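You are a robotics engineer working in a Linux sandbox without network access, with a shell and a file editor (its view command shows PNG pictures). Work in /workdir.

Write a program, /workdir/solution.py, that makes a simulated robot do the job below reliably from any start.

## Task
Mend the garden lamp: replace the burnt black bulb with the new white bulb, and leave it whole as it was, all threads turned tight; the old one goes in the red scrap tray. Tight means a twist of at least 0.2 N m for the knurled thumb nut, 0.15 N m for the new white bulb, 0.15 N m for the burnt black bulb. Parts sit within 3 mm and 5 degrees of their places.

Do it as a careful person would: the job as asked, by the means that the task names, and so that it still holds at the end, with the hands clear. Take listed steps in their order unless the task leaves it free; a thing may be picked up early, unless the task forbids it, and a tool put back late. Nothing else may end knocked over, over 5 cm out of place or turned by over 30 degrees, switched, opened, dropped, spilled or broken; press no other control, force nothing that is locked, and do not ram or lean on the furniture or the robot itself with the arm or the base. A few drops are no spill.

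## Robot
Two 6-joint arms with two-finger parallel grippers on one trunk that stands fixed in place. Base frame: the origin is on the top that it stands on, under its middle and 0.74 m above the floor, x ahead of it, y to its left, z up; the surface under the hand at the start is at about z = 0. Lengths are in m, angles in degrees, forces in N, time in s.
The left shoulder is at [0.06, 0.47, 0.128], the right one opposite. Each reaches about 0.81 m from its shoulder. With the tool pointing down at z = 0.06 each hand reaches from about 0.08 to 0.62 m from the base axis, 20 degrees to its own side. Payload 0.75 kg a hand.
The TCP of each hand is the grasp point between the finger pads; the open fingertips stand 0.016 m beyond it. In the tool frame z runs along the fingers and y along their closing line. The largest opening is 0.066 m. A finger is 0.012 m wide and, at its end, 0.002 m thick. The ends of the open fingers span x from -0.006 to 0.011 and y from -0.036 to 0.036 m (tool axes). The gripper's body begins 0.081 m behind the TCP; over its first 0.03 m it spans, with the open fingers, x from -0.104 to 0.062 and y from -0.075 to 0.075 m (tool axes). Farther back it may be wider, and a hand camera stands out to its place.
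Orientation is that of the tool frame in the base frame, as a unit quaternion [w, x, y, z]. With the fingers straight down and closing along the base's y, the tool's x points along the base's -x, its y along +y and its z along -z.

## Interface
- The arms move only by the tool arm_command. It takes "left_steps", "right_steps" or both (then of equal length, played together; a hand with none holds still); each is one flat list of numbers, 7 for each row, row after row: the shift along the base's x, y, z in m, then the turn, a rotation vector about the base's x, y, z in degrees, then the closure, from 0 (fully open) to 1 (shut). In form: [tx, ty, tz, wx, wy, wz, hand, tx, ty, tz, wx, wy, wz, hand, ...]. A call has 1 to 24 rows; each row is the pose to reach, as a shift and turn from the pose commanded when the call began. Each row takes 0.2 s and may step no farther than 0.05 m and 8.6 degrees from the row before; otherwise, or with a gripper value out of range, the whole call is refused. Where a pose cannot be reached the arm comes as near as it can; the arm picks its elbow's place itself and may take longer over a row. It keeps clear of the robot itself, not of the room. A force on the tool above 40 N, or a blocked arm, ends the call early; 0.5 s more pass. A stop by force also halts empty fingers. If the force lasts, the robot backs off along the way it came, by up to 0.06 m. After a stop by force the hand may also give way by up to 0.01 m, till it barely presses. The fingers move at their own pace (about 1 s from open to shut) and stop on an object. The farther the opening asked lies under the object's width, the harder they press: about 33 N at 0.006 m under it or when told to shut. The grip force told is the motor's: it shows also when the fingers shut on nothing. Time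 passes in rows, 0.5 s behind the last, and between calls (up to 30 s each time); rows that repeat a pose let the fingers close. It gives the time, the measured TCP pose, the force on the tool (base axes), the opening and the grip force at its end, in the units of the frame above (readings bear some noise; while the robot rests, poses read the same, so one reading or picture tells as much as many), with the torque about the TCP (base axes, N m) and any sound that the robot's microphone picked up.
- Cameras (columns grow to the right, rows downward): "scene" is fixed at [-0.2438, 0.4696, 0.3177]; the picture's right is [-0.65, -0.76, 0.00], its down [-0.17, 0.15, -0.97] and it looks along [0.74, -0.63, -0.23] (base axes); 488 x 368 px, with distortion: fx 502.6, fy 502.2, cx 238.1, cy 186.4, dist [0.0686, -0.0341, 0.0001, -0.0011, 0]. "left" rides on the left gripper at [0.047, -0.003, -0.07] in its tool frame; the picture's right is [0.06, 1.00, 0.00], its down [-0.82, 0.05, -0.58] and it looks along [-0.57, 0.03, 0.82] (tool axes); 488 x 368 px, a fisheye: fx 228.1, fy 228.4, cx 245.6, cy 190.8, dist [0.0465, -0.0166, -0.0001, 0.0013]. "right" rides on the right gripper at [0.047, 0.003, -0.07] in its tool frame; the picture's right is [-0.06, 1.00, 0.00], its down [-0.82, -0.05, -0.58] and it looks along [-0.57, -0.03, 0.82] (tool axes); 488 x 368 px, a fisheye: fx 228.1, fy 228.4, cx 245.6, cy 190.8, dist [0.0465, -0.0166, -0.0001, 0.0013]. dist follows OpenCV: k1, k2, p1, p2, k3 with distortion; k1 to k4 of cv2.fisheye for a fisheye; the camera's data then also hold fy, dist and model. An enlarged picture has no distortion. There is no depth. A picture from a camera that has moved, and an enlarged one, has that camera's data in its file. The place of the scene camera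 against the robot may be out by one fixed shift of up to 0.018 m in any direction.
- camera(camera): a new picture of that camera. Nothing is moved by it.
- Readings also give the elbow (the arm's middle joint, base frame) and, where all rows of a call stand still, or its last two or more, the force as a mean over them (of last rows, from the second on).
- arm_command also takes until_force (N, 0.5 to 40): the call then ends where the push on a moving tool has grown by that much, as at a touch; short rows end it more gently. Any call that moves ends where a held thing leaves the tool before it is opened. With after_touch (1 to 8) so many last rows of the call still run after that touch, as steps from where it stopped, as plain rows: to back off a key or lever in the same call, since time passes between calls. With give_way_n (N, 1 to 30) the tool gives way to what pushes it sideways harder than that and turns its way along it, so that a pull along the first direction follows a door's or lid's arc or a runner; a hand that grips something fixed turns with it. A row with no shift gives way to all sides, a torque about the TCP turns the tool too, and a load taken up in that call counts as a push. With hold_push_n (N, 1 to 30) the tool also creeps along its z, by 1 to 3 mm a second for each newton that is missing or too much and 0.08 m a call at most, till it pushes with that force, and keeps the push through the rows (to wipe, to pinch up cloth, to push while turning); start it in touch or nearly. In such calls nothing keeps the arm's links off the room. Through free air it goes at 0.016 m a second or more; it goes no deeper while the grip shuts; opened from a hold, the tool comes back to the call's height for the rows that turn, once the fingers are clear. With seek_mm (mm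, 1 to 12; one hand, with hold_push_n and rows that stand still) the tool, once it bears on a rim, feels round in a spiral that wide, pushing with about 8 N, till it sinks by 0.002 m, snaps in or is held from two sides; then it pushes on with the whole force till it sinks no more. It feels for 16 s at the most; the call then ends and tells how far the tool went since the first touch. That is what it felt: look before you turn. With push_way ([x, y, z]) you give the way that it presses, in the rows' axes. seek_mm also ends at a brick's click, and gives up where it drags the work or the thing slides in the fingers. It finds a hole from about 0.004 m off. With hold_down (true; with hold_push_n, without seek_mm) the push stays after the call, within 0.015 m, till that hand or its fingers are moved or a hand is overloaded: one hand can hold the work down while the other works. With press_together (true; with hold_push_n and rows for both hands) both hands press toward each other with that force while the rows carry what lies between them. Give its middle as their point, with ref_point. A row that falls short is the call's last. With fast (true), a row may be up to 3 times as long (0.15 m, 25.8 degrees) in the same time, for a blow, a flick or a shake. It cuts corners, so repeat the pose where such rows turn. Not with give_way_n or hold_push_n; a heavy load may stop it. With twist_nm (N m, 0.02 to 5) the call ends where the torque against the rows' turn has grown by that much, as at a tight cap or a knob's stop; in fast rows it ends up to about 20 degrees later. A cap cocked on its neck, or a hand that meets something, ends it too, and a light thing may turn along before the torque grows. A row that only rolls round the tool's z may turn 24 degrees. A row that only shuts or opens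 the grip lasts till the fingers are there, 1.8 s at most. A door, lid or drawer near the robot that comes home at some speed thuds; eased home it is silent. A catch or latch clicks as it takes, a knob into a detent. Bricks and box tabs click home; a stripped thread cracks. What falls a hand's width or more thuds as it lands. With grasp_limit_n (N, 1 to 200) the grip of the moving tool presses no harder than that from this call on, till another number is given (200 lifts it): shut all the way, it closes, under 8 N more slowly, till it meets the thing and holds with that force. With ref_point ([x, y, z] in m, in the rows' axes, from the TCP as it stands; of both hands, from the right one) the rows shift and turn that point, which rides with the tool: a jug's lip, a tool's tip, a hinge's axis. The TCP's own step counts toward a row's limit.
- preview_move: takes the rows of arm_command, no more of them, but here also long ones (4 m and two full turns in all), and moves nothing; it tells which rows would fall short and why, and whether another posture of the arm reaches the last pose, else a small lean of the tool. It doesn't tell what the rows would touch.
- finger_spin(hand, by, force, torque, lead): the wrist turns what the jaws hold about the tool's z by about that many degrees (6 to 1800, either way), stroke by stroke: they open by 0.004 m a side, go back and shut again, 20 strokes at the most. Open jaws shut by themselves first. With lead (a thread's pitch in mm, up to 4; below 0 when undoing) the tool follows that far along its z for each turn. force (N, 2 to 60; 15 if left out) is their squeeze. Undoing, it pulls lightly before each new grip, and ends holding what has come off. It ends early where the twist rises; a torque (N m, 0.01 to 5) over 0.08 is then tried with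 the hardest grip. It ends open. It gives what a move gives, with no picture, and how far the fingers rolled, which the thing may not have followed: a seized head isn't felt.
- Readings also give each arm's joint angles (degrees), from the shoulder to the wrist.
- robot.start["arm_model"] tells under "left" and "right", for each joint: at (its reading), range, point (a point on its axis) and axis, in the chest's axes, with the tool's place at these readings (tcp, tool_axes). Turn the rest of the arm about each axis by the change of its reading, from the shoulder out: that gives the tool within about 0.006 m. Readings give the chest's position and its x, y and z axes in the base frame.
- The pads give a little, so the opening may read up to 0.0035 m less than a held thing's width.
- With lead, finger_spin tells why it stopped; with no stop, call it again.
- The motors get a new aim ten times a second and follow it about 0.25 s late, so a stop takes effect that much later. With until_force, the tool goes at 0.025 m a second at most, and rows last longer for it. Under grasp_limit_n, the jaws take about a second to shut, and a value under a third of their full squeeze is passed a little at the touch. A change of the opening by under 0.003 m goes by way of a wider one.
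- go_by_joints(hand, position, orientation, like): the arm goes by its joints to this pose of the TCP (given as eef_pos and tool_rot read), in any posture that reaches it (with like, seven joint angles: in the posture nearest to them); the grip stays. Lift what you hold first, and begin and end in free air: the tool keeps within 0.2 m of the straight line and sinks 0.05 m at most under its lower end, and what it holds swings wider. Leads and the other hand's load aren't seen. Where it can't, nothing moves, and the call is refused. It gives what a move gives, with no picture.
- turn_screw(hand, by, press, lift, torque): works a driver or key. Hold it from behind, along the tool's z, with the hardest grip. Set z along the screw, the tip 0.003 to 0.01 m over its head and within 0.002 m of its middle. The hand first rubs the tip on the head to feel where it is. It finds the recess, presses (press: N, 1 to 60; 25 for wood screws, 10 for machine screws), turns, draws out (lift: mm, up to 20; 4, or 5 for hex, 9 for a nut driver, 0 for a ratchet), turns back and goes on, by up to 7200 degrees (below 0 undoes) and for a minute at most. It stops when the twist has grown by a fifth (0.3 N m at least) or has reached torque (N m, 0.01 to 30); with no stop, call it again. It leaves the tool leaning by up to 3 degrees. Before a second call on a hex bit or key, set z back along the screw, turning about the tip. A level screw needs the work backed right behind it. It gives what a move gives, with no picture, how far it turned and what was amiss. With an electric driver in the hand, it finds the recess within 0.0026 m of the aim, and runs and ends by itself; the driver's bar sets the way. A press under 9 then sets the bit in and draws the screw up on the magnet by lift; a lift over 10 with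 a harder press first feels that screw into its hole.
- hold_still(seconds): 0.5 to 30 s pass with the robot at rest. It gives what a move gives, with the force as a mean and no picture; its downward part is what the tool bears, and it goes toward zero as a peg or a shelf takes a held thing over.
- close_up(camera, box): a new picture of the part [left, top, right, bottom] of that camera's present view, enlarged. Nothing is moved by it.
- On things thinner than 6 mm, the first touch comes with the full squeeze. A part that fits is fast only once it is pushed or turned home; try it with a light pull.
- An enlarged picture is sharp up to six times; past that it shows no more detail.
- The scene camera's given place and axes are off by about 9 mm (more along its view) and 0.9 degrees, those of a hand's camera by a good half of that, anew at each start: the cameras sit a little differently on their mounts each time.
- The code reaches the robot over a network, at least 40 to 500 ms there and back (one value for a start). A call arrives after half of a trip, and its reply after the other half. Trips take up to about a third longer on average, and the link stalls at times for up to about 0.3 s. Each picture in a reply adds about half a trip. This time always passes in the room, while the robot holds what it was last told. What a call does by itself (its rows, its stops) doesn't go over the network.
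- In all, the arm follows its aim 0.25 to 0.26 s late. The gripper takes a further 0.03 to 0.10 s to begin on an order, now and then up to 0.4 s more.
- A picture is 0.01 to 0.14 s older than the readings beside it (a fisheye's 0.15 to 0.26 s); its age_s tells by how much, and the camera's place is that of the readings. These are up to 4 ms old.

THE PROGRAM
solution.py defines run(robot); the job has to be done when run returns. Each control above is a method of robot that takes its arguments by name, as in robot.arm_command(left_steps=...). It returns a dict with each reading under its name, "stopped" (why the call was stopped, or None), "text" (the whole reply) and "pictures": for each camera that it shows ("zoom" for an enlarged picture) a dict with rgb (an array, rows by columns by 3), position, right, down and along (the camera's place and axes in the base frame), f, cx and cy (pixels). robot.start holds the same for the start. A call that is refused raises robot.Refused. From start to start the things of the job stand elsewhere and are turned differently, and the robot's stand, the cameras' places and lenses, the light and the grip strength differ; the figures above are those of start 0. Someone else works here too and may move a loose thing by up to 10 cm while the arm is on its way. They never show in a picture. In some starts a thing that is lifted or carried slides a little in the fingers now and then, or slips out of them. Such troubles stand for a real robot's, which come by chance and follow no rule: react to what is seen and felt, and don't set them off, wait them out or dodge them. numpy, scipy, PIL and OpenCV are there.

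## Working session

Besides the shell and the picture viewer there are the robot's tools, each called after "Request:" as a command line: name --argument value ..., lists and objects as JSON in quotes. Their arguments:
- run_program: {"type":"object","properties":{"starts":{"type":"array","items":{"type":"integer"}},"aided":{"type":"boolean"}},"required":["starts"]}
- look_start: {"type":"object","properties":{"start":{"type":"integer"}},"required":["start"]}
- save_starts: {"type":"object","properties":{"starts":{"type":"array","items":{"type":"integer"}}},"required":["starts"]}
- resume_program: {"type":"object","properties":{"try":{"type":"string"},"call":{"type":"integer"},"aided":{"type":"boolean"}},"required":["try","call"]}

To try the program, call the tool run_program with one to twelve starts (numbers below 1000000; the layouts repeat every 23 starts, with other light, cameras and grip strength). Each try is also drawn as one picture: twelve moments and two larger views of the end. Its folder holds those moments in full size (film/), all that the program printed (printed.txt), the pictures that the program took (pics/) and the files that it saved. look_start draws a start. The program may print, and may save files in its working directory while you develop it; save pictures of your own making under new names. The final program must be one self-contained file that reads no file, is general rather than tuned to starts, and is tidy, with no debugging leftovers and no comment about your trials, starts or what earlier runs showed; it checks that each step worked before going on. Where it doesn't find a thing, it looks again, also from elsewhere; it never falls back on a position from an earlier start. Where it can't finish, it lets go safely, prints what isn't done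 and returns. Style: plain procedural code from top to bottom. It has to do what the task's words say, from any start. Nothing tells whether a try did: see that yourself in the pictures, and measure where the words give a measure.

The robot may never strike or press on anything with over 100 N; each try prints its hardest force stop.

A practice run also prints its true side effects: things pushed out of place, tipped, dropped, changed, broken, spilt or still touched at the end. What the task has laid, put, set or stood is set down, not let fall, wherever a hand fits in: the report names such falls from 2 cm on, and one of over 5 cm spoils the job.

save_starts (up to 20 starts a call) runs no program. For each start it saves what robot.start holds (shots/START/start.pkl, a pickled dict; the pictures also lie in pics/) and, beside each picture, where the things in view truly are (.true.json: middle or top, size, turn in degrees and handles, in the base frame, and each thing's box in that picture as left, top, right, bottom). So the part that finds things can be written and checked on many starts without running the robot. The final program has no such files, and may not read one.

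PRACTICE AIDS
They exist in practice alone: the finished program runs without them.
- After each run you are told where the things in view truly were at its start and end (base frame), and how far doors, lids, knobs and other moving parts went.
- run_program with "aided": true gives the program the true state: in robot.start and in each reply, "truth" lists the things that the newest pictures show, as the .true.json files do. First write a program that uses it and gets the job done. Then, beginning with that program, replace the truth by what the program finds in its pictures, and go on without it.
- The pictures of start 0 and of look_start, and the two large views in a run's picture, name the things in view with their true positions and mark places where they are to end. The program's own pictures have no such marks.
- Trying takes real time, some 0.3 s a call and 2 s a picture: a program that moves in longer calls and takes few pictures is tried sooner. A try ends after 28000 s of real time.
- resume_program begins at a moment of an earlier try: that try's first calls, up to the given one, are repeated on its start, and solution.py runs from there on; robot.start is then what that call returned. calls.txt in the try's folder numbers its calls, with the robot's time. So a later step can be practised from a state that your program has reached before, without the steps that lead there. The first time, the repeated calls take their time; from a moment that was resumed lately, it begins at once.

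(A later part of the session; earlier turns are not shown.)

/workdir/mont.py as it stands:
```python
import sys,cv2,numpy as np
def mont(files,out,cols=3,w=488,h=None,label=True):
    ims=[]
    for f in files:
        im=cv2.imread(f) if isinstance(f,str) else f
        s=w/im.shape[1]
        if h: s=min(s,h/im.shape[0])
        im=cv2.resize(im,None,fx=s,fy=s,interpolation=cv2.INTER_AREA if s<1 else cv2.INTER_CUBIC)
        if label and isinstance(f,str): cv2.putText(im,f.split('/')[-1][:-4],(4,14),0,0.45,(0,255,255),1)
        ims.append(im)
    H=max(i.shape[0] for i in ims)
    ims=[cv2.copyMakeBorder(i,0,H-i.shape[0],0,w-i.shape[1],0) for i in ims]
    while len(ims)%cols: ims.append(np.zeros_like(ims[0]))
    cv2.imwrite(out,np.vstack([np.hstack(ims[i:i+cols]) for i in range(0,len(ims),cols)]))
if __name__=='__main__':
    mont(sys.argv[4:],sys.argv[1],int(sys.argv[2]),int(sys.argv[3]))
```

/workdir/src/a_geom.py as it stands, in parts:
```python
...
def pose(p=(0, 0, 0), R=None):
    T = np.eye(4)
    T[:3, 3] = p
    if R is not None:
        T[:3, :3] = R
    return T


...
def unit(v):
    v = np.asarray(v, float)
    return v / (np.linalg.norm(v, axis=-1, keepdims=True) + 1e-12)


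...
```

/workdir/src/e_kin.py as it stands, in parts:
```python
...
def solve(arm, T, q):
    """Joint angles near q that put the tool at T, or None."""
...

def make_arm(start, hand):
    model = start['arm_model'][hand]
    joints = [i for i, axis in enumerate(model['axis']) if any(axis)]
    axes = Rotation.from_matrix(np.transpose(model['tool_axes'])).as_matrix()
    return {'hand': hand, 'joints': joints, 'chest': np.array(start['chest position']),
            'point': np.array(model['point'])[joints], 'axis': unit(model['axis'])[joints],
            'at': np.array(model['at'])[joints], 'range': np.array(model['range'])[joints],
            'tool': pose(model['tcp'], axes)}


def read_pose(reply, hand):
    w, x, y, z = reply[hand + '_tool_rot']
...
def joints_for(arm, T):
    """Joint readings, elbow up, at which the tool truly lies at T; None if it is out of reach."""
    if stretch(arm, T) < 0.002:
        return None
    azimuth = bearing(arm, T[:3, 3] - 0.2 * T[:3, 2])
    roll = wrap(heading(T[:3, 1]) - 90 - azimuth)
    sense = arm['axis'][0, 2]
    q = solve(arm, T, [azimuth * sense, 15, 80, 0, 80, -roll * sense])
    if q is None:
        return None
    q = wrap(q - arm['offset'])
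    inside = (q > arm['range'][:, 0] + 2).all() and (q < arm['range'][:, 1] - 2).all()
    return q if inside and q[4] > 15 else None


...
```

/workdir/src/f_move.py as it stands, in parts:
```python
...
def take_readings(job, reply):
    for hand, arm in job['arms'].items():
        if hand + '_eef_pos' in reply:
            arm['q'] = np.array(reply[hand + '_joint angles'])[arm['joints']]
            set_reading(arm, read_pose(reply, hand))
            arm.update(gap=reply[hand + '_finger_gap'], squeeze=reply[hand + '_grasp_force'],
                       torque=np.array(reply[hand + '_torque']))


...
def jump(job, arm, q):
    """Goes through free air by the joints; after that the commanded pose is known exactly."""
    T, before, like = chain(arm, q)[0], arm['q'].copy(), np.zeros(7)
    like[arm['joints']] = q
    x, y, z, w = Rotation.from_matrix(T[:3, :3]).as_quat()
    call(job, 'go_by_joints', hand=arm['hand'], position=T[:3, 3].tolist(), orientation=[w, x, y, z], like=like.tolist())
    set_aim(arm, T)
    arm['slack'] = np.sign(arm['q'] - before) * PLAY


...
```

```bash
cd /workdir && cat src/j_hand* src/k_job*
```

```text
# ---------------------------------------------------------------- choosing grips

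LEANS = (0, 9, 18, 27, 36)
STIFFNESS = 5200     # newtons of squeeze for each metre that the fingers are asked to be narrower than they can


def yaw_of(T):
    return heading(T[:3, 1]) - 90


def grip_pose(name, T, yaw, lean):
    """The tool's pose that grips a part whose pose is T."""
    R = upright(yaw, lean)
    return pose(apply(T, (0, 0, PARTS[name]['grip'])) - R @ PARTS[name]['pad'], R)


def placing(held, foot, yaw):
    """The tool's pose, at this yaw, that stands a held part upright with its foot at this point."""
    return pose(foot, rot_z(yaw - yaw_of(inv(held)))) @ inv(held)


def lift_of(name):
    """How far a part has to rise from its seat to be clear of the lamp."""
    return PARTS[name].get('clear', PARTS[name]['entry'] + 0.002) + 0.006 - PARTS[name]['rest']


def lamp_parts(job):
    return [name for name, (holder, _) in job['parts'].items() if holder == 'lamp']


def pose_cost(job, arm, T, name, lift, at_lamp):
    """How awkward it is to work on a part with the tool at T and to rise from there; inf if it cannot be done."""
    spare = stretch(arm, raised(T, lift))
    q = joints_for(arm, T) if spare > 0.005 else None
    if q is None:
        return np.inf
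    discs = discs_of(job, [name, 'tray'] + (lamp_parts(job) if at_lamp else []))
    room = clearance(job, apply(T, hand_points(PARTS[name]['opening'])), discs)
    if room < 0.002:
        return np.inf
    return (abs(q[5]) / 170)**2 + 3 * max(0, 1 - room / 0.025) + 2 * max(0, 1 - spare / 0.025) + 2 * max(0, 1 - q[4] / 40)


def facing_lamp(job, name):
    """Yaws at which the fingers fit beside the guard at a nut, each with its departure from the best."""
    yaw = heading(-PARTS[name]['x'] * job['lamp'][:3, 0])
    return [(yaw + off, off) for off in (0, -8, 8, -16, 16)]


def all_round(arm, p):
    return [(bearing(arm, p) + off, 0) for off in range(-150, 151, 30)]


def seat_poses(job, arm, name, held):
    """Tool poses that would put a held part loose on its seat, each with a cost."""
    seat = job['lamp'] @ on_lamp(name, 'rest')
    if 'pitch' not in PARTS[name]:
        poses = [(seat @ pose(R=rot_z(a)) @ inv(held), 30 * bool(a)) for a in (0, 180)]
    else:
        yaws = facing_lamp(job, name) if 'x' in PARTS[name] else all_round(arm, seat[:3, 3])
        poses = [(placing(held, seat[:3, 3], yaw), abs(off) / 10) for yaw, off in yaws]
    return [(cost + pose_cost(job, arm, T, name, lift_of(name), True), T) for T, cost in poses]


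def tray_poses(job, arm, name, held):
    """Tool poses that would lay a held bulb in the tray, leaning, with its tip on the floor; each with a cost."""
    centre, poses = place_of(job, 'tray')[:3, 3], []
    for yaw, _ in all_round(arm, centre):
        out = rot_z(yaw)
        T = placing(held, centre + 0.02 * out[:, 0] + (0, 0, 0.004), yaw)
        foot = apply(T, held[:3, 3])
        T = pose(foot, spin(out[:, 1], -max(0, 40 - np.degrees(np.arccos(min(1, -T[2, 2])))))) @ pose(-foot) @ T
        poses.append((pose_cost(job, arm, T, name, 0.04, False), T))
    return poses


def table_poses(job, arm, name, held):
    """Tool poses that would stand a held part on bare mat, clear of all else and near the lamp; each with a cost."""
    part, discs = PARTS[name], discs_of(job, [])
    radius, top = max(abs(x) + r for x, r, _ in part['discs']), max(top for _, _, top in part['discs'])
    bare = ndimage.distance_transform_edt(np.pad(job['free'], 1))[1:-1, 1:-1] * CELL - radius
    apart = (np.linalg.norm(CELLS[:, :, None, :2] - discs[:, :2], axis=-1) - discs[:, 2]).min(-1) - radius
    reach = np.linalg.norm(CELLS - arm['point'][1] * (1, 1, 0), axis=-1)
    cost = (np.linalg.norm(CELLS[..., :2] - tool(arm)[:2, 3], axis=-1) / 0.1 + 3 * np.maximum(0, 1 - bare / 0.03)
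            + 5 * np.maximum(0, 1 - apart / (0.06 if top > 0.05 else 0.045)) + np.maximum(0, abs(reach - 0.37) - 0.1) / 0.03)
    cost[(bare < 0.005) | (apart < 0.012) | (CELLS[..., 0] < 0.1)] = np.inf
    poses = []
    for _ in range(6):
        best = np.unravel_index(np.argmin(cost), cost.shape)
        for yaw, _ in all_round(arm, CELLS[best]):
            T = placing(held, CELLS[best], yaw)
            turn = abs(wrap(yaw - yaw_of(tool(arm)))) / 360
            poses.append((cost[best] + turn + pose_cost(job, arm, T, name, 0.05, False), T))
        cost[np.linalg.norm(CELLS - CELLS[best], axis=-1) < 0.04] = np.inf
    return poses


def cheapest(options, failure):
    best = min(options, key=lambda option: option[0], default=[np.inf])
    if best[0] == np.inf:
        raise Trouble(failure)
    return best


def carrying_grip(job, name, goals=None):
    """The arm, yaw and lean with which to pick a part up so that it can be put down at one of the goals."""
    T, at_lamp, options = place_of(job, name), job['parts'][name][0] == 'lamp', []
    for lean in LEANS:
        for arm in job['arms'].values():
            if name == 'guard':
                yaws = [(heading(T[:3, 0]) + a, 15 * (a % 180 == 0)) for a in (0, 90, 180, 270)]
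            else:
                yaws = facing_lamp(job, name) if at_lamp and 'x' in PARTS[name] else all_round(arm, T[:3, 3])
            onward = None
            for yaw, off in yaws:
                G = grip_pose(name, standing(T), yaw, lean)
                cost = pose_cost(job, arm, G, name, lift_of(name) if at_lamp else 0.01, at_lamp)
                if cost < np.inf and goals and (onward is None or 'pitch' not in PARTS[name]):
                    onward = min(c for c, _ in goals(job, arm, name, inv(G) @ standing(T)))
                away = min(1, norm(tool(arm)[:3, 3] - G[:3, 3]) / 0.3)
                options.append((cost + (onward or 0) + abs(off) / 10 + lean / 6 + away, arm, yaw, lean))
        if min(option[0] for option in options) < (lean + 9) / 6:
            break
    return cheapest(options, 'no arm can carry the %s' % name)[1:]


def turning_grip(job, name):
    """The arm and yaw with which to turn a threaded part; notes between which angles its wrist may roll."""
    T, options = standing(place_of(job, name)), []
    nut, gap = 'x' in PARTS[name], PARTS[name]['opening']
    for arm in job['arms'].values():
        for yaw, off in facing_lamp(job, name) if nut else all_round(arm, T[:3, 3]):
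            G = grip_pose(name, job['lamp'] @ on_lamp(name, 'rest'), yaw, 0)
            cost = pose_cost(job, arm, G, name, 0.004, True)
            if cost < np.inf:
                middle, (least, most) = joints_for(arm, G)[5] + off, arm['range'][5] + (3, -3)
                half = 23.5 if nut else 47
                low = max(least, middle - half - 6, min(middle - half, most - 2 * half))
                high = min(most, middle + half + 6, low + 2 * half)
                discs = discs_of(job, lamp_parts(job))
                room = min(clearance(job, apply(G @ pose(R=rot_z(a)), hand_points(gap)), discs) for a in np.linspace(-half, half, 5))
                away = min(1, norm(tool(arm)[:3, 3] - G[:3, 3]) / 0.3)
                cost += 3 * (2 * half / (high - low) - 1) + abs(off) / 10 + away + 9 * max(0, 1 - room / 0.015)
                options.append((cost, arm, yaw, (low, high)))
    _, arm, yaw, arm['window'] = cheapest(options, 'no arm can turn the %s' % name)
    return arm, yaw, 0


# ---------------------------------------------------------------- handling parts

def grip(job, arm, name, force):
    """Shuts the fingers on a part with about this force, going by the width that they feel. Gives the closure."""
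    set_gap(job, arm, PARTS[name]['width'] - force / STIFFNESS)
    for _ in range(2):
        if abs(arm['squeeze'] - force) > 0.25 * force and force < 25 and arm['gap'] > PARTS[name]['width'] - 0.006:
            set_gap(job, arm, arm['gap'] - force / STIFFNESS)
    return arm['closure']


def off_centre(job, arm, name):
    """Where the part's gripping point lies from its place between the pads, in the tool's frame."""
    return apply(inv(tool(arm)) @ place_of(job, name), (0, 0, PARTS[name]['grip'])) - PARTS[name]['pad']


def centred(job, arm, name, slack=1.0):
    return (np.abs(off_centre(job, arm, name)) < np.multiply(slack, PARTS[name]['slack'])).all()


def rise(job, arm, height, pace=0.012):
    move(job, arm, reachable(arm, raised(tool(arm), height)) if stretch(arm, raised(tool(arm), height)) < 0.003 else raised(tool(arm), height), pace)


def reach_for(job, name, choose):
    """Brings an open hand round a part, looking on the way and starting anew if it has moved. Gives the arm."""
    part = PARTS[name]
    over = max(top for _, _, top in part['discs']) - part['grip'] + 0.016 - part['pad'][2] + 0.008
    for attempt in range(6):
        arm, yaw, lean = choose()
        planned = place_of(job, name)

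        def aim(height=0.0):
            return raised(grip_pose(name, standing(place_of(job, name)), yaw, lean), height)

        def still_there():
            if not see(job, arm, name):
                find(job, 'body' if job['parts'][name][0] == 'lamp' else name)
            shift = twist(planned, place_of(job, name))
            return norm(shift[:3]) < 0.015 and abs(shift[5]) < 0.1

        use(job, arm)
        away = twist(tool(arm), aim())
        if norm(away[:2]) > 0.006 or abs(away[2]) > over + 0.02 or norm(away[3:5]) > 0.1:
            travel(job, arm, reachable(arm, at_height(aim(), max(HIGH, aim(over + 0.015)[2, 3]))))
            set_gap(job, arm, part['opening'])
            if not still_there():
                continue
            move(job, arm, reachable(arm, aim(over + 0.012)), 0.022)
            lower(job, arm, reachable(arm, aim(over)), part['pad'], 0.006, 0.0015)
        else:
            set_gap(job, arm, part['opening'])
            play_rows(job, arm, roll_rows(arm, [(joints_for(arm, aim())[5], arm['closure'])]))
        for trial in range(3):
            if not still_there():
                break
            tilt = norm(twist(tool(arm), aim())[3:5])
            if centred(job, arm, name, 1 + 0.3 * trial) and tilt < 0.03 + 0.01 * trial:
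                return arm
            if tool(arm)[2, 3] < aim(0.005)[2, 3] or tilt > 0.03:
                move(job, arm, aim(0.015), 0.006)
            lower(job, arm, aim(), part['pad'], 0.005, 0.0012)
    raise Trouble('the hand could not be brought round the %s' % name)


def holding(job, arm, name, pic):
    """Checks by squeeze and sight that a part is still in the hand, and notes how it lies there."""
    if arm['squeeze'] > 2 and arm['gap'] > PARTS[name]['width'] - 0.012 and see_part(job, arm, pic, name):
        return
    T = place_of(job, name)
    job['parts'][name] = 'table', pose((*T[:2, 3], 0), standing(T)[:3, :3])
    raise Trouble('the %s has left the hand' % name)


def lamp_follows(job, arm, pic, before):
    """Whether the lamp has come along with the hand since the tool was at the pose before."""
    shape, others = lamp_shape(job), around(job, arm, job['seated'])
    stayed, followed = inv(eye(arm)) @ job['lamp'], inv(before @ arm['mount']) @ job['lamp']
    found = best_fit(fit(pic, shape, T, others, [3, 3, 3, 4, 4, 4], (3, 1.5, 0.8)) for T in (stayed, followed))
    job['note']('follows', arm, pic, shape, found, others)
    near = apply(inv(job['lamp']), before[:3, 3]) * (1, 1, 0) + (0, 0, 0.03)
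    risen = apply(eye(arm) @ found['T'], near)[2] - apply(job['lamp'], near)[2]
    job['say']('risen', risen, tool(arm)[2, 3] - before[2, 3])
    return risen > max(0.0025, 0.5 * (tool(arm)[2, 3] - before[2, 3]))


def pick(job, name, goals=None):
    """Grips a loose part and lifts it clear. Gives the arm, or None if a light pull shows that it is still fast."""
    arm, part = reach_for(job, name, lambda: carrying_grip(job, name, goals)), PARTS[name]
    at_lamp = job['parts'][name][0] == 'lamp'
    grip(job, arm, name, part['force'])
    before = tool(arm)
    job['parts'][name] = arm['hand'], inv(before) @ place_of(job, name)
    job['seated'] = [n for n in job['seated'] if n != name]
    if at_lamp and 'pitch' in part:
        move(job, arm, raised(before, 0.007), 0.003)
        if lamp_follows(job, arm, snap(job, arm), before):
            lower(job, arm, before, part['pad'], steer=False)
            let_go(job, arm, name, 'lamp')
            return None
    move(job, arm, raised(before, lift_of(name) if at_lamp else 0.012), 0.006)
    pic = snap(job, arm)
    holding(job, arm, name, pic)
    chart(job, arm, pic)
    return arm


def let_go(job, arm, name, holder):
    T = place_of(job, name)
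    job['parts'][name] = holder, inv(job['lamp']) @ T if holder == 'lamp' else standing(T)
    set_gap(job, arm, PARTS[name]['opening'])


def set_down(job, arm, name, goals):
    """Carries a held part to the best of the goals, lowers it till it bears and lets go."""
    _, T = cheapest(goals(job, arm, name, job['parts'][name][1]), 'there is no room for the %s' % name)
    foot = apply(T, job['parts'][name][1][:3, 3])
    travel(job, arm, raised(T, 0.04))
    holding(job, arm, name, snap(job, arm))
    point = job['parts'][name][1][:3, 3]
    T = pose(foot - apply(T, point)) @ T
    move(job, arm, raised(T, 0.018), 0.012)
    lower(job, arm, raised(T, -0.006), point, 0.003, steer=False)
    job['trace'](arm, None)
    let_go(job, arm, name, 'table')


def roll(job, arm, plan):
    return play_rows(job, arm, roll_rows(arm, plan))


def strokes(job, arm, name, degrees, force):
    """Turns a part by about so many degrees, clockwise if positive, stroke by stroke."""
    start, end = arm['window'] if degrees > 0 else arm['window'][::-1]
    roll(job, arm, [(start, arm['closure'])])
    shut, loose = grip(job, arm, name, force), closure_for(arm['gap'] + 0.008)
    count, most = int(abs(degrees / (end - start))) + 1, 24 // (2 * int(abs(end - start) / 23.8) + 4)
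    stroke = [(start + degrees / count, shut)] * 2 + [(start, loose)] * 2
    for first in range(0, count, most):
        if not roll(job, arm, stroke * min(most, count - first)):
            break
    roll(job, arm, [(arm['command'][5], loose), ((start + end) / 2, loose)])


# ---------------------------------------------------------------- the job

def new_job(robot):
    start, seated = robot.start, ['body', 'guard', 'glass', 'nut a', 'nut b']
    job = {'robot': robot, 'arms': {hand: make_arm(start, hand) for hand in SLOT}, 'x': np.zeros(len(SPREAD)),
           'P': np.diag(SPREAD**2), 'lamp': pose((0.3, 0, -1)), 'seated': seated,
           'parts': {name: ('lamp', pose() if name == 'body' else on_lamp(name, 'seat')) for name in seated + ['old bulb']},
           'hill': np.zeros(CELLS.shape[:2]), **{key: np.zeros(CELLS.shape[:2], bool) for key in ('free', 'mat', 'paper')}}
    job['note'] = job['log'] = job['trace'] = job['say'] = lambda *a: None
    take_readings(job, start)
    for hand, arm in job['arms'].items():
        nominal = inv(read_pose(start, hand)) @ camera_pose(start['pictures'][hand])
        arm.update(nominal=nominal, mount=nominal, offset=np.zeros(6), slack=np.zeros(6), closure=0.0)
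        set_aim(arm, chain(arm, arm['q'])[0])
    return job


def seen_height(job, arm, name):
    """Looks at a part on the lamp and tells how high its foot is."""
    if not see(job, arm, name):
        raise Trouble('the %s is not where it should be' % name)
    return job['parts'][name][1][2, 3]


def unscrew(job, name):
    """Turns a part until it lies loose at the start of its thread."""
    part, turn = PARTS[name], 360 / PARTS[name]['pitch']
    arm = reach_for(job, name, lambda: turning_grip(job, name))
    job['seated'] = [n for n in job['seated'] if n != name]
    strokes(job, arm, name, -90, part['force'])
    for attempt in range(8):
        left = part['rest'] - seen_height(job, arm, name)
        job['say']('unscrew', name, left, off_centre(job, arm, name) * 1000, arm['gap'])
        if not centred(job, arm, name, (1.5, 1.5, 2.8)):
            arm = reach_for(job, name, lambda: turning_grip(job, name))
        needed = 1.3 * (max(left, 0) + 0.0008) + 90 / turn
        strokes(job, arm, name, -min(needed, 0.0045) * turn, 10)
        job['parts'][name] = 'lamp', raised(job['parts'][name][1], np.clip(left, 0, 0.004))
        if needed < 0.0045:
            return
    raise Trouble('the %s does not come undone' % name)


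def take_off(job, name, goals):
    for attempt in range(3):
        if 'pitch' in PARTS[name]:
            unscrew(job, name)
        arm = pick(job, name, goals)
        if arm is not None:
            return set_down(job, arm, name, goals)
    raise Trouble('the %s does not come off' % name)


def put_on(job, arm, name):
    """Carries a held part to the lamp, lowers it on to its seat, looking before each narrow passage, and lets go."""
    part = PARTS[name]
    gates = [level for level in ('clear', 'entry') if level in part]
    for attempt in range(6):
        first = cheapest(seat_poses(job, arm, name, job['parts'][name][1]), 'the %s cannot be brought to the lamp' % name)[1]
        facing, planned = standing(inv(job['lamp']) @ first @ job['parts'][name][1])[:3, :3], job['lamp']

        def aim(level, height):
            return raised(job['lamp'] @ on_lamp(name, level) @ pose(R=facing), height) @ inv(job['parts'][name][1])

        def look():
            pic = snap(job, arm)
            there = see_lamp(job, arm, pic)
            holding(job, arm, name, pic)
            miss = inv(on_lamp(name, 'rest') @ pose(R=facing)) @ inv(job['lamp']) @ place_of(job, name)
            job['say']('put_on', name, there, np.round(miss[:3, 3] * 1000, 1), np.degrees(rotvec(miss)).round(1))
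            return there, norm(miss[:2, 3]) + 0.066 * abs(rotvec(miss)[2]) * bool(part['period']), miss[2, 3]

        travel(job, arm, reachable(arm, aim(gates[0], 0.022)))
        if not look()[0]:
            find(job, 'body')
        if norm(twist(planned, job['lamp'])[:3]) > 0.012 or norm(twist(planned, job['lamp'])[3:]) > 0.1:
            continue
        for level in gates:
            for trial in range(4):
                lower(job, arm, aim(level, 0.0035), job['parts'][name][1][:3, 3], 0.004, 0.0007)
                if look()[1] < (0.0022 if level == 'clear' else 0.0011) + 0.0002 * trial:
                    break
                move(job, arm, aim(level, 0.015), 0.006)
        lower(job, arm, aim('rest', -0.002), job['parts'][name][1][:3, 3], 0.003, steer=False)
        if look()[2] < 0.0022:
            return let_go(job, arm, name, 'lamp')
        move(job, arm, aim(gates[0], 0.01), 0.006)
    raise Trouble('the %s does not go on to its seat' % name)


def twist_felt(arm):
    return -float(arm['torque'] @ tool(arm)[:3, 2])


def tighten(job, arm, name):
    """Turns a part on in short steps until the wrist feels its twist, beyond the wrist's own friction."""
    part, (start, end) = PARTS[name], arm['window']
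    loose = closure_for(part['width'] + 0.007)
    roll(job, arm, [(start, loose), (start + 6, loose)])
    friction, plateaus = max(twist_felt(arm), 0.04), 0
    for stroke in range(int(450 / (end - start))):
        roll(job, arm, [(start, loose)])
        shut, angle, felt = grip(job, arm, name, part['force']), start, 0.0
        while angle < end - 1 and felt < part['tight']:
            angle = min(end, angle + (16 if felt < 0.1 or 'x' in part else 8))
            roll(job, arm, [(angle, shut)])
            felt = twist_felt(arm) - friction
            job['say']('tighten', name, angle - start, felt, friction, arm['squeeze'])
        roll(job, arm, [(arm['q'][5], shut), (arm['q'][5], loose)])
        plateaus += felt > 0.8 * part['tight']
        if felt >= part['tight'] or plateaus == 3:
            break
    roll(job, arm, [((start + end) / 2, loose)])
    return felt > 0.8 * part['tight']


def screw_home(job, name):
    """Runs a part down its thread with a light grip and tightens it."""
    part = PARTS[name]
    arm = reach_for(job, name, lambda: turning_grip(job, name))
    for attempt in range(8):
        left = seen_height(job, arm, name) - part['seat']
        job['say']('screw', name, left, off_centre(job, arm, name) * 1000)
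        if not centred(job, arm, name, (1.5, 1.5, 1.2)):
            arm = reach_for(job, name, lambda: turning_grip(job, name))
        if left > max(part['spare'], 0) + 0.0013:
            down = min(left - part['spare'], 0.0045)
            strokes(job, arm, name, down / part['pitch'] * 360, 9)
            job['parts'][name] = 'lamp', raised(job['parts'][name][1], -min(left, 0.9 * down))
        elif tighten(job, arm, name) and seen_height(job, arm, name) < part['seat'] + 0.002:
            job['parts'][name] = 'lamp', on_lamp(name, 'seat')
            job['seated'].append(name)
            return
    raise Trouble('the %s does not get tight' % name)
```

```bash
cd /workdir && cat devrun.py exp.py; cat src/d_fit.py
```

```text
import pickle, time, os
np.set_printoptions(suppress=True,precision=1,linewidth=170)
class Spy:
    def __init__(s,robot,n=0): s.r=robot; s.start=robot.start; s.Refused=robot.Refused; s.n=n; s.truth=robot.start.get('truth',[]); s.t0=time.time(); s.time=0
    def __getattr__(s,name):
        def f(**kw):
            r=getattr(s.r,name)(**kw); s.n+=1; s.last=r
            if 'truth' in r: s.truth=r['truth']
            s.time=r.get('time',s.time)
            extra=[l for l in r['text'].split('\n') if not l.startswith(('left_','right_','chest','time','taken')) and 'joints allow' not in l and 'f, cx and cy' not in l]
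            if extra or r['stopped']: print('   #%d %s:'%(s.n,name),' | '.join(extra)[:330], '' if not r['stopped'] else 'STOP '+str(r['stopped'])[:40])
            return r
        return f
NAMES={'body':'cast lamp body','guard':'wire lamp guard','glass':'lamp glass','nut':'knurled thumb nut','old':'burnt black bulb','new':'new white bulb','tray':'red scrap tray'}
def tr(job,*names):
    return ' '.join('%s%s y%d t%s'%(n,(np.array(t['centre'])*1000).round().astype(int).tolist(),t['yaw'],t.get('tilt')) for n in names for t in job['robot'].truth if t['name']==NAMES[n] and 'centre' in t).replace(', ',',')
def dev_hooks(job):
    def note(tag,arm,pic,shape,found,others):
        n=job['robot'].n
        im=cv2.resize(pic['rgb'][:,:,::-1],None,fx=2,fy=2,interpolation=cv2.INTER_CUBIC)
        L=outline(pic,shape,found['T'],others,2.5)
        cols=[(0,0,0),(255,255,0),(255,0,255),(0,255,255),(0,0,255),(255,128,0),(0,128,255),(0,255,0),(0,0,0)]
        for p,m in zip(L['uv'],L['material']):
            q=np.round(2*p+0.5).astype(int); im[q[1]:q[1]+2,q[0]:q[0]+2]=cols[m]
        cv2.putText(im,'%d %s %.2f %d'%(n,tag,found['share'],found['count']),(10,30),0,0.9,(255,255,255),2)
        if job.get('verbose'): print('    fit #%d %s %.2f %d'%(n,tag,found['share'],found['count']))
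        cv2.imwrite('o%04d_%s.jpg'%(n,tag.replace(' ','')),im,[1,85])
        rec=dict(tag=tag,n=n,hand=arm['hand'],pic={k:v for k,v in pic.items() if k not in('float','soft','rgb')},T=found['T'],share=found['share'],count=found['count'],eye=eye(arm),mount=arm['mount'],gap=arm['gap'],parts=dict(job['parts']),seated=list(job['seated']),lamp=job.get('lamp'),q=arm['q'].copy(),truth=job['robot'].truth,png=cv2.imencode('.png',pic['rgb'])[1])
        pickle.dump(rec,open('fits.pkl','ab'))
    job['note']=note
    def log(arm,before,goal): pickle.dump((job['robot'].n,arm['hand'],before.copy(),goal.copy(),arm['q'].copy(),arm['command'].copy()),open('moves.pkl','ab'))
    job['log']=log
    def trace(arm,e):
        if job.get('verbose') and e is not None: print('      lower',np.round(np.r_[e[:3]*1000,np.degrees(e[3:])],1).tolist())
    job['trace']=trace
    job['say']=lambda *a: print('  ',*[round(v,4) if isinstance(v,float) else v for v in a],'#%d t%.0f'%(job['robot'].n,job['robot'].time))
def save(job,tag):
    print('== saved',tag,'call',job['robot'].n,'t',job['robot'].time,'real',round(time.time()-job['robot'].t0))
    pickle.dump((job['robot'].n,{k:v for k,v in job.items() if k not in('robot','note','log','trace','say')}),open('state_%s.pkl'%tag.replace(' ','_'),'wb'))
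def restore(robot,blob):
    import base64
    n,job=pickle.loads(base64.b64decode(blob)); job['robot']=Spy(robot,n); dev_hooks(job); return job
def rel(job,arm):
    T=inv(job['lamp'])@tool(arm); return '%s tilt %s'%(T[:3,3]*1000,np.degrees(T[:2,2]))
def belief(job,*names):
    return ' '.join('%s:%s%s y%d'%(n,job['parts'][n][0],(place_of(job,n)[:3,3]*1000).round(1).tolist(),heading(place_of(job,n)[:3,0])) for n in names or job['parts']).replace(', ',',')
def show_map(job,tag):
    im=np.zeros(CELLS.shape,np.uint8); im[job['mat']]=(0,90,0); im[job['free']]=(0,200,0); im[job['paper']&~job['mat']]=(255,255,255); im[...,2]=np.maximum(im[...,2],job['hill']*900)
    im=cv2.resize(im.transpose(1,0,2)[::-1],None,fx=5,fy=5,interpolation=cv2.INTER_NEAREST)
    for x,y,r,t in discs_of(job,[]): cv2.circle(im,(int(x*500+2),int((0.59-y)*500+2)),int(r*500),(0,255,255),1)
    cv2.imwrite('map_%s.png'%tag,im)
def zoom(job,arm,tag,P,half):
    pic=snap(job,arm); c=project(pic,apply(inv(eye(arm)),P)); r=half*pic['f']/norm(apply(inv(eye(arm)),P))
    box=[int(v) for v in np.clip([c[0]-r,c[1]-r*0.75,c[0]+r,c[1]+r*0.75],0,[487,367,487,367])]
    z=dict(call(job,'close_up',camera=arm['hand'],box=box)['pictures']['zoom'])
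    E=eye(arm)@inv(camera_pose(pic))@camera_pose(z)
    pickle.dump(dict(tag=tag,pic=z,wide={k:v for k,v in pic.items()},eye=E,eyewide=eye(arm),lamp=job['lamp'],parts=dict(job['parts']),places={n:place_of(job,n) for n in job['parts']},mount=arm['mount'],gap=arm['gap']),open('zooms.pkl','ab'))
    cv2.imwrite('z_%s.png'%tag,z['rgb'][:,:,::-1])
def run(robot):
    job=restore(robot,BLOB); take_readings(job,robot.start); job['verbose']=1; old=job['say']
    n='new bulb'; job['say']=lambda *a: old(*a,tr(job,n.split()[0],'body'))
    screw_home(job,n); print(belief(job,n),tr(job,'new','body')); save(job,'new tight')
    for n in ('glass','guard','nut a','nut b'):
        arm=pick(job,n,seat_poses); print(arm['hand'],belief(job,n),tr(job,n.split()[0])); save(job,n+' up')
        put_on(job,arm,n); print(belief(job,n),tr(job,n.split()[0],'body')); save(job,n+' on')
        if 'pitch' in PARTS[n]: screw_home(job,n)
        else: job['parts'][n]='lamp',on_lamp(n,'seat'); job['seated'].append(n)
    for arm in job['arms'].values(): park(job,arm)


# ---------------------------------------------------------------- fitting shapes to a picture

def facets(mesh):
    corners = mesh['points'][mesh['quads']]
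    normal = np.cross(corners[:, 2] - corners[:, 0], corners[:, 3] - corners[:, 1])
    return corners, normal, np.einsum('ij,ij->i', normal, corners[:, 0]) < 0


def first_hit(mesh, rays):
    """Distance and material of the first facet along each ray from the camera."""
    corners, normal, front = facets(mesh)
    keep = front & (np.linalg.norm(normal, axis=1) > 1e-9)
    corners, normal, material = corners[keep], normal[keep], mesh['material'][keep]
    distance, found = np.full(len(rays), 9.0), np.full(len(rays), MAT)
    inside = np.ones((len(rays), len(corners)), bool)
    for k in range(4):
        inside &= rays.astype(np.float32) @ unit(np.cross(corners[:, k - 1], corners[:, k])).T.astype(np.float32) <= 0
    ray, facet = np.nonzero(inside)
    far = np.einsum('ij,ij->i', normal[facet], corners[facet, 0]) / np.einsum('ij,ij->i', normal[facet], rays[ray])
    order = np.argsort(-far)
    distance[ray[order]], found[ray[order]] = far[order], material[facet[order]]
    return distance, found


def outline(pic, mesh, T, others, spacing=2.5):
    """Visible outline points of a mesh at the pose T in the camera's frame, among other meshes."""
    seen = moved(T, mesh)
    front = facets(seen)[2]
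    edges = mesh['edges']
    edges = edges[(front[edges[:, 2]] != front[edges[:, 3]]) & (mesh['material'][edges[:, 2]] != HIDDEN)]
    a, b = seen['points'][edges[:, 0]], seen['points'][edges[:, 1]]
    length = np.minimum(np.linalg.norm(project(pic, a) - project(pic, b), axis=1), 400)
    total = np.cumsum(length)
    at = np.arange(spacing / 2, total[-1], spacing)
    which = np.searchsorted(total, at)
    t = (1 - (total[which] - at) / length[which])[:, None]
    edges, a, b = edges[which], a[which], b[which]
    P = a + t * (b - a)
    out = unit(np.cross(a, b)) * np.where(front[edges[:, 2]], 1, -1)[:, None]
    far = np.linalg.norm(P, axis=1)
    scene = joined(seen, *others)
    distance, behind = first_hit(scene, unit(unit(P) + out * 0.8 / pic['f']))
    inner, own = first_hit(scene, unit(unit(P) - out * 0.8 / pic['f']))
    material = mesh['material'][edges[:, 2]]
    uv = project(pic, P)
    h, w = pic['rgb'].shape[:2]
    ok = (distance > far - 0.0012) & (behind != material) & (behind != HIDDEN)
    ok &= (own == material) & (inner > far - 0.008)
    ok &= (uv[:, 0] > 4) & (uv[:, 0] < w - 5) & (uv[:, 1] > 4) & (uv[:, 1] < h - 5) & (P[:, 2] > 0.55 * far)
    along = unit(project(pic, P + 1e-4 * unit(b - a)) - uv)
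    normal = np.column_stack([along[:, 1], -along[:, 0]])
    normal *= np.sign(np.sum(normal * (project(pic, P + 1e-4 * out) - uv), axis=1))[:, None]
    tint = TINT[material] - np.where((material == GLASS)[:, None], 0, TINT[behind])
    return {'P': apply(inv(T), P[ok]), 'uv': uv[ok], 'normal': normal[ok], 'tint': tint[ok],
            'material': material[ok], 'edge': edges[ok, :2], 't': t[ok]}


def edge_strength(pic, line, reach):
    """How strongly the expected colour step shows along each normal, in half-pixel steps."""
    image = pic.setdefault('float', pic['rgb'].astype(np.float32))
    steps = np.arange(-reach - 1.5, reach + 1.6, 0.5)
    normal = line['normal'][:, None]
    uv = line['uv'][:, None] + steps[None, :, None] * normal
    along = normal[..., ::-1] * [1, -1]
    colour = sum(sample(image, uv + k * along) for k in (-1, 0, 1)) / 3
    value = ndimage.gaussian_filter1d(np.einsum('ijk,ik->ij', colour, line['tint']), 1.0, axis=1)
    return steps[2:-2], value[:, :-4] - value[:, 4:]


def edge_peaks(pic, line, reach):
    """Offsets of the colour steps along each normal, and a weight from 0 to 1 for each."""
    steps, e = edge_strength(pic, line, reach)
    left, mid, right = e[:, :-2], e[:, 1:-1], e[:, 2:]
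    peak = (mid > left) & (mid >= right) & (mid > 0)
    offset = steps[1:-1] + 0.25 * (right - left) / np.maximum(2 * mid - left - right, 1e-6) * peak
    weight = peak * mid**2 / (mid**2 + 6.0**2) * mid / (0.5 * mid + 0.5 * mid.max(1, keepdims=True) + 1e-6)
    return offset, weight


def nudged(T, step):
    return T @ pose(step[3:], rot(step[:3]))


def jacobian(pic, T, line):
    base = project(pic, apply(T, line['P']))
    columns = [project(pic, apply(nudged(T, 1e-5 * e), line['P'])) - base for e in np.eye(6)]
    return np.einsum('kij,ij->ik', np.array(columns), line['normal']) / 1e-5


def fit(pic, mesh, T, others, sigma, widths=(6, 3, 1.5, 0.8), prior=None):
    """Pose of a mesh in the camera's frame that lays its outline on the picture's edges.

    sigma tells how far it may lie from the prior: three turns (degrees) and three shifts (mm) in its own axes.
    Gives the pose, the share of the outline that was found, its number of points and the pose's information."""
    prior = T if prior is None else prior
    stiffness = 1 / np.r_[np.radians(sigma[:3]), np.array(sigma[3:]) / 1000]**2
    for width in widths:
        line = outline(pic, mesh, T, others)
        count = len(line['P'])
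        if count < 12:
            return {'T': T, 'share': 0.0, 'count': count}
        offset, weight = edge_peaks(pic, line, 2.5 * width + 2)
        J = jacobian(pic, T, line)
        away = inv(prior) @ T
        away = np.r_[rotvec(away), away[:3, :3].T @ away[:3, 3]]
        step = np.zeros(6)
        for _ in range(8):
            near = weight * np.exp(-0.5 * ((offset - (J @ step)[:, None]) / width)**2)
            total = near.sum(1)
            aim = (near * offset).sum(1) / (total + 1e-9)
            trust = total / (total + 0.25) / (4 * width**2)
            info = J.T @ (J * trust[:, None])
            step = np.linalg.solve(info + np.diag(stiffness), J.T @ (trust * aim) - stiffness * away)
        T = nudged(T, step)
    found = ((weight > 0.3) & (np.abs(offset - (J @ step)[:, None]) < 1.2)).any(1)
    return {'T': T, 'share': float(found.mean()), 'count': count, 'info': info}


def best_fit(fits):
    return max(fits, key=lambda found: found['share'] * found['count'] / (found['count'] + 10))


def slide(pic, mesh, T, others, reach):
    """Shifts a mesh across the view by up to reach pixels to where its outline matches best. Gives that match and the pose."""
    line = outline(pic, mesh, T, others, 4.0)
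    if len(line['P']) < 12:
        return 0.0, T
    centre = apply(T, line['P'].mean(0))
    u = unit(np.cross([0, 1, 0], centre))
    v = unit(np.cross(centre, u))
    grid = np.arange(-reach, reach + 0.1, 2.0) / pic['f']
    turns = np.array([a * u + b * v for a in grid for b in grid])
    P = apply(T, line['P'])
    uv = project(pic, P[None] + np.cross(turns[:, None], P[None]))
    soft = pic.setdefault('soft', cv2.GaussianBlur(pic['rgb'].astype(np.float32), (0, 0), 1.2))
    change = sample(soft, uv - 2 * line['normal']) - sample(soft, uv + 2 * line['normal'])
    score = np.tanh(np.einsum('ijk,jk->ij', change, line['tint']) / 15).mean(1)
    return score.max(), pose(np.cross(turns[np.argmax(score)], centre)) @ T


def colours(pic):
    """For each material the pixels that have its colour, judged against the green of the mat."""
    r, g, b = np.moveaxis(cv2.GaussianBlur(pic['rgb'].astype(np.float32), (0, 0), 1.0) + 1, -1, 0)
    green = (g > 1.07 * r) & (g > 1.12 * b) & (g > 50)
    red, blue, light = [v / (np.median(v[green]) if green.sum() > 500 else usual)
                        for v, usual in ((r / g, 0.85), (b / g, 0.81), (g, 125))]
    mat = (abs(red - 1) < 0.07) & (abs(blue - 1) < 0.07) & (light > 0.4)
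    cast = (blue > 1.18) & (blue > 1.1 * red) & (light > 0.35) & (light < 1.3)
    grey = (red > 1.08) & (red < 1.5) & (blue > 1.05) & ~cast
    return {MAT: mat, CAST: cast, BRASS: (red > 1.35) & (red < 2.1) & (blue < 0.75) & (light > 0.4),
            RED: (red > 1.9) & (blue > 0.85), WHITE: grey & (light > 1.05),
            BLACK: (light < 0.35) | grey & (light < 0.8), GLASS: ~mat & (blue > 1) & (light > 0.8)}
```

```bash
cd /workdir && python3 - <<'E'
import re
def sub(f,a,b,c=1):
    s=open('src/'+f).read(); assert s.count(a)>=1,(f,a); open('src/'+f,'w').write(s.replace(a,b) if c==0 else s.replace(a,b,c))
sub('e_kin.py','''def make_arm(start, hand):
    model = start['arm_model'][hand]
    joints = [i for i, axis in enumerate(model['axis']) if any(axis)]
    axes = Rotation.from_matrix(np.transpose(model['tool_axes'])).as_matrix()
    return {'hand': hand, 'joints': joints, 'chest': np.array(start['chest position']),
            'point': np.array(model['point'])[joints], 'axis': unit(model['axis'])[joints],
            'at': np.array(model['at'])[joints], 'range': np.array(model['range'])[joints],
            'tool': pose(model['tcp'], axes)}
''','''def make_arm(start, hand):
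    """The arm's model, with its last joint counted clockwise about the tool's z."""
    model = start['arm_model'][hand]
    joints = [i for i, axis in enumerate(model['axis']) if any(axis)]
    axes = Rotation.from_matrix(np.transpose(model['tool_axes'])).as_matrix()
    sign = np.r_[np.ones(5), np.sign(axes[:, 2] @ model['axis'][joints[5]])]
    return {'hand': hand, 'joints': joints, 'sign': sign, 'chest': np.array(start['chest position']),
            'point': np.array(model['point'])[joints], 'axis': unit(model['axis'])[joints] * sign[:, None],
            'at': np.array(model['at'])[joints] * sign, 'range': np.sort(np.array(model['range'])[joints] * sign[:, None]),
            'tool': pose(model['tcp'], axes)}
''')
sub('e_kin.py','''    sense = arm['axis'][0, 2]
    q = solve(arm, T, [azimuth * sense, 15, 80, 0, 80, -roll * sense])
''','''    q = solve(arm, T, [azimuth * arm['axis'][0, 2], 15, 80, 0, 80, -roll])
''')
sub('f_move.py',"np.array(reply[hand + '_joint angles'])[arm['joints']]","np.array(reply[hand + '_joint angles'])[arm['joints']] * arm['sign']")
sub('f_move.py',"like[arm['joints']] = q\n","like[arm['joints']] = q * arm['sign']\n")
E
cat layouts.txt | cut -c1-200 | head -30; cat truth.py; cat t11.py | head -30; cat dev.py
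```

```text
START 0 [0.2872, 0.0243, 0.2596] [0.2802, -0.2168, 0.3241] [0.0001, -0.0001, 0.128] [-0.2438  0.4696  0.3177] [ 0.7419 -0.63   -0.2293] [0.06, 0.47, 0.0]
    ('blue cartridge fuse', (0.38, 0.372, 0.03)) [0.021, 0.022, 0.05] -90.0 0 -l-
    ('bulb block', (0.33, 0.195, 0.014)) [0.136, 0.06, 0.027] -90.0 0 slr
    ('burnt black bulb', (0.365, -0.108, 0.059)) [0.044, 0.045, 0.076] -123.0 0 slr
    ('cast lamp body', (0.371, -0.11, 0.024)) [0.174, 0.109, 0.047] -123.0 0 slr
    ('knurled thumb nut', (0.329, -0.163, 0.04)) [0.026, 0.026, 0.015] -123.0 0 slr
    ('knurled thumb nut', (0.401, -0.052, 0.04)) [0.026, 0.026, 0.015] -123.0 0 sl-
    ('lamp glass', (0.365, -0.108, 0.064)) [0.068, 0.067, 0.087] -123.0 0 slr
    ('leaflet', (0.583, 0.012, 0.133)) [0.42, 0.193, 0.265] -92.0 0 slr
    ('new white bulb', (0.157, 0.06, 0.038)) [0.044, 0.045, 0.076] -25.0 0 slr
    ('red scrap tray', (0.32, -0.32, 0.015)) [0.13, 0.15, 0.03] -90.0 0 slr
    ('wire lamp guard', (0.365, -0.108, 0.078)) [0.153, 0.08, 0.098] -123.0 0 slr
START 1 [0.3445, 0.0757, 0.2412] [0.2988, -0.188, 0.2655] [0.0001, 0.0001, 0.1281] [-0.3435  0.3621  0.4948] [ 0.7331 -0.5365 -0.418 ] [0.06, 0.47, 0.0]
    ('blue cartridge fuse', (0.38, 0.372, 0.03)) [0.021, 0.022, 0.05] -90.0 0 -lr
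    ('bulb block', (0.33, 0.195, 0.014)) [0.136, 0.06, 0.027] -90.0 0 slr
    ('burnt black bulb', (0.232, -0.012, 0.059)) [0.044, 0.045, 0.076] -114.0 0 slr
    ('cast lamp body', (0.238, -0.014, 0.024)) [0.174, 0.109, 0.047] -114.0 0 slr
    ('fuse rack', (0.38, 0.454, 0.015)) [0.228, 0.06, 0.03] -90.0 0 -lr
    ('green cartridge fuse', (0.38, 0.413, 0.03)) [0.021, 0.022, 0.05] -90.0 0 -lr
    ('grey cartridge fuse', (0.38, 0.454, 0.03)) [0.021, 0.022, 0.05] -90.0 0 -lr
    ('knurled thumb nut', (0.205, -0.072, 0.04)) [0.026, 0.026, 0.015] -114.0 0 slr
    ('knurled thumb nut', (0.259, 0.048, 0.04)) [0.026, 0.026, 0.015] -114.0 0 slr
    ('lamp glass', (0.232, -0.012, 0.064)) [0.068, 0.067, 0.087] -114.0 0 slr
    ('leaflet', (0.579, 0.054, 0.133)) [0.42, 0.193, 0.265] -83.0 0 slr
    ('new white bulb', (0.405, -0.007, 0.038)) [0.044, 0.045, 0.076] -73.0 0 slr
    ('porcelain screw cap', (0.293, 0.443, 0.019)) [0.034, 0.034, 0.038] -90.0 0 -lr
    ('red scrap tray', (0.32, -0.32, 0.015)) [0.13, 0.15, 0.03] -90.0 0 slr
    ('wire lamp guard', (0.232, -0.012, 0.078)) [0.153, 0.08, 0.098] -114.0 0 slr
START 2 [0.2885, -0.0016, 0.2158] [0.3474, -0.3339, 0.2531] [0.0002, -0.0001, 0.1279] [-0.484   0.6508  0.3425] [ 0.6677 -0.7298 -0.1468] [0.06, 0.47, 0.0]
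    ('blue cartridge fuse', (0.38, 0.372, 0.03)) [0.021, 0.022, 0.05] -90.0 0 -l-
import json,pickle
def things(s):
    seen={}
    for c in ['scene','left','right']:
        for t in json.load(open(f'shots/{s}/pics/000_{c}.true.json'))['things']:
            if 'top' in t: continue
            k=(t['name'],tuple(t.get('centre',t.get('top'))))
            seen.setdefault(k,dict(t,cams=''))
            if 'box' in t: seen[k]['cams']+=c[0]
    out={}
    for (n,c),t in seen.items(): out.setdefault(n,[]).append(t)
    return out
from dev import *
from truth import things
import time
np.set_printoptions(suppress=True,precision=1,linewidth=160)
class Rb: pass
for s in range(26):
    r=Rb(); r.start=pickle.load(open(f'shots/{s}/start.pkl','rb')); t=things(s); out=''; t0=time.time()
    for h in ('left','right'):
        job=new_job(r); arm=job['arms'][h]; pic=dict(r.start['pictures'][h]); see_fingers(job,arm,pic)
        log=[]; job['note']=lambda tag,a,p,sh,f,o: log.append('%.2f'%f['share'])
        for n,k in (('body','lamp glass'),('new bulb','new white bulb'),('tray','red scrap tray')):
            log.clear(); ok=search(job,arm,pic,n)
            out+=' %s %s'%(n[:4],','.join(log))+(' OK %.0f'%(1000*norm(place_of(job,n)[:2,3]-t[k][0]['centre'][:2])) if ok and k in t else '')
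        out+=' |'
    print(s,out,round(time.time()-t0,1))
import glob,pickle,numpy as np,cv2
for f in sorted(glob.glob('/workdir/src/[a-y]_*.py')): exec(compile(open(f).read(),f,'exec'),globals())
from mont import mont
def draw(pic,items,scale=2,crop=None):
    im=cv2.resize(pic['rgb'][:,:,::-1],None,fx=scale,fy=scale,interpolation=cv2.INTER_CUBIC)
    cols=[(0,0,0),(255,255,0),(255,0,255),(0,255,255),(0,0,255),(255,128,0),(0,128,255),(0,255,0),(0,0,0)]
    allp=[]
    for mesh,T,others in items:
        L=outline(pic,mesh,T,others,2.0 if scale>1.5 else 3)
        for p,m in zip(L['uv'],L['material']):
            q=np.round((p+0.5)*scale-0.5).astype(int); im[q[1],q[0]]=cols[m]; im[q[1],q[0]+1]=cols[m]; allp.append(q)
    if crop and allp:
        a=np.maximum(np.min(allp,0)-crop,0); b=np.max(allp,0)+crop
        im=im[a[1]:b[1],a[0]:b[0]]
    return im
def tool_of(r,h):
    q=r[h+'_tool_rot']; return pose(r[h+'_eef_pos'],Rotation.from_quat([q[1],q[2],q[3],q[0]]).as_matrix())
def recs(run):
    out=[]; f=open('/workdir/runs/%s/fits.pkl'%run,'rb')
    while 1:
        try: r=pickle.load(f)
        except EOFError: break
        r['pic']['rgb']=cv2.imdecode(r['png'],1); out.append(r)
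    return out
```

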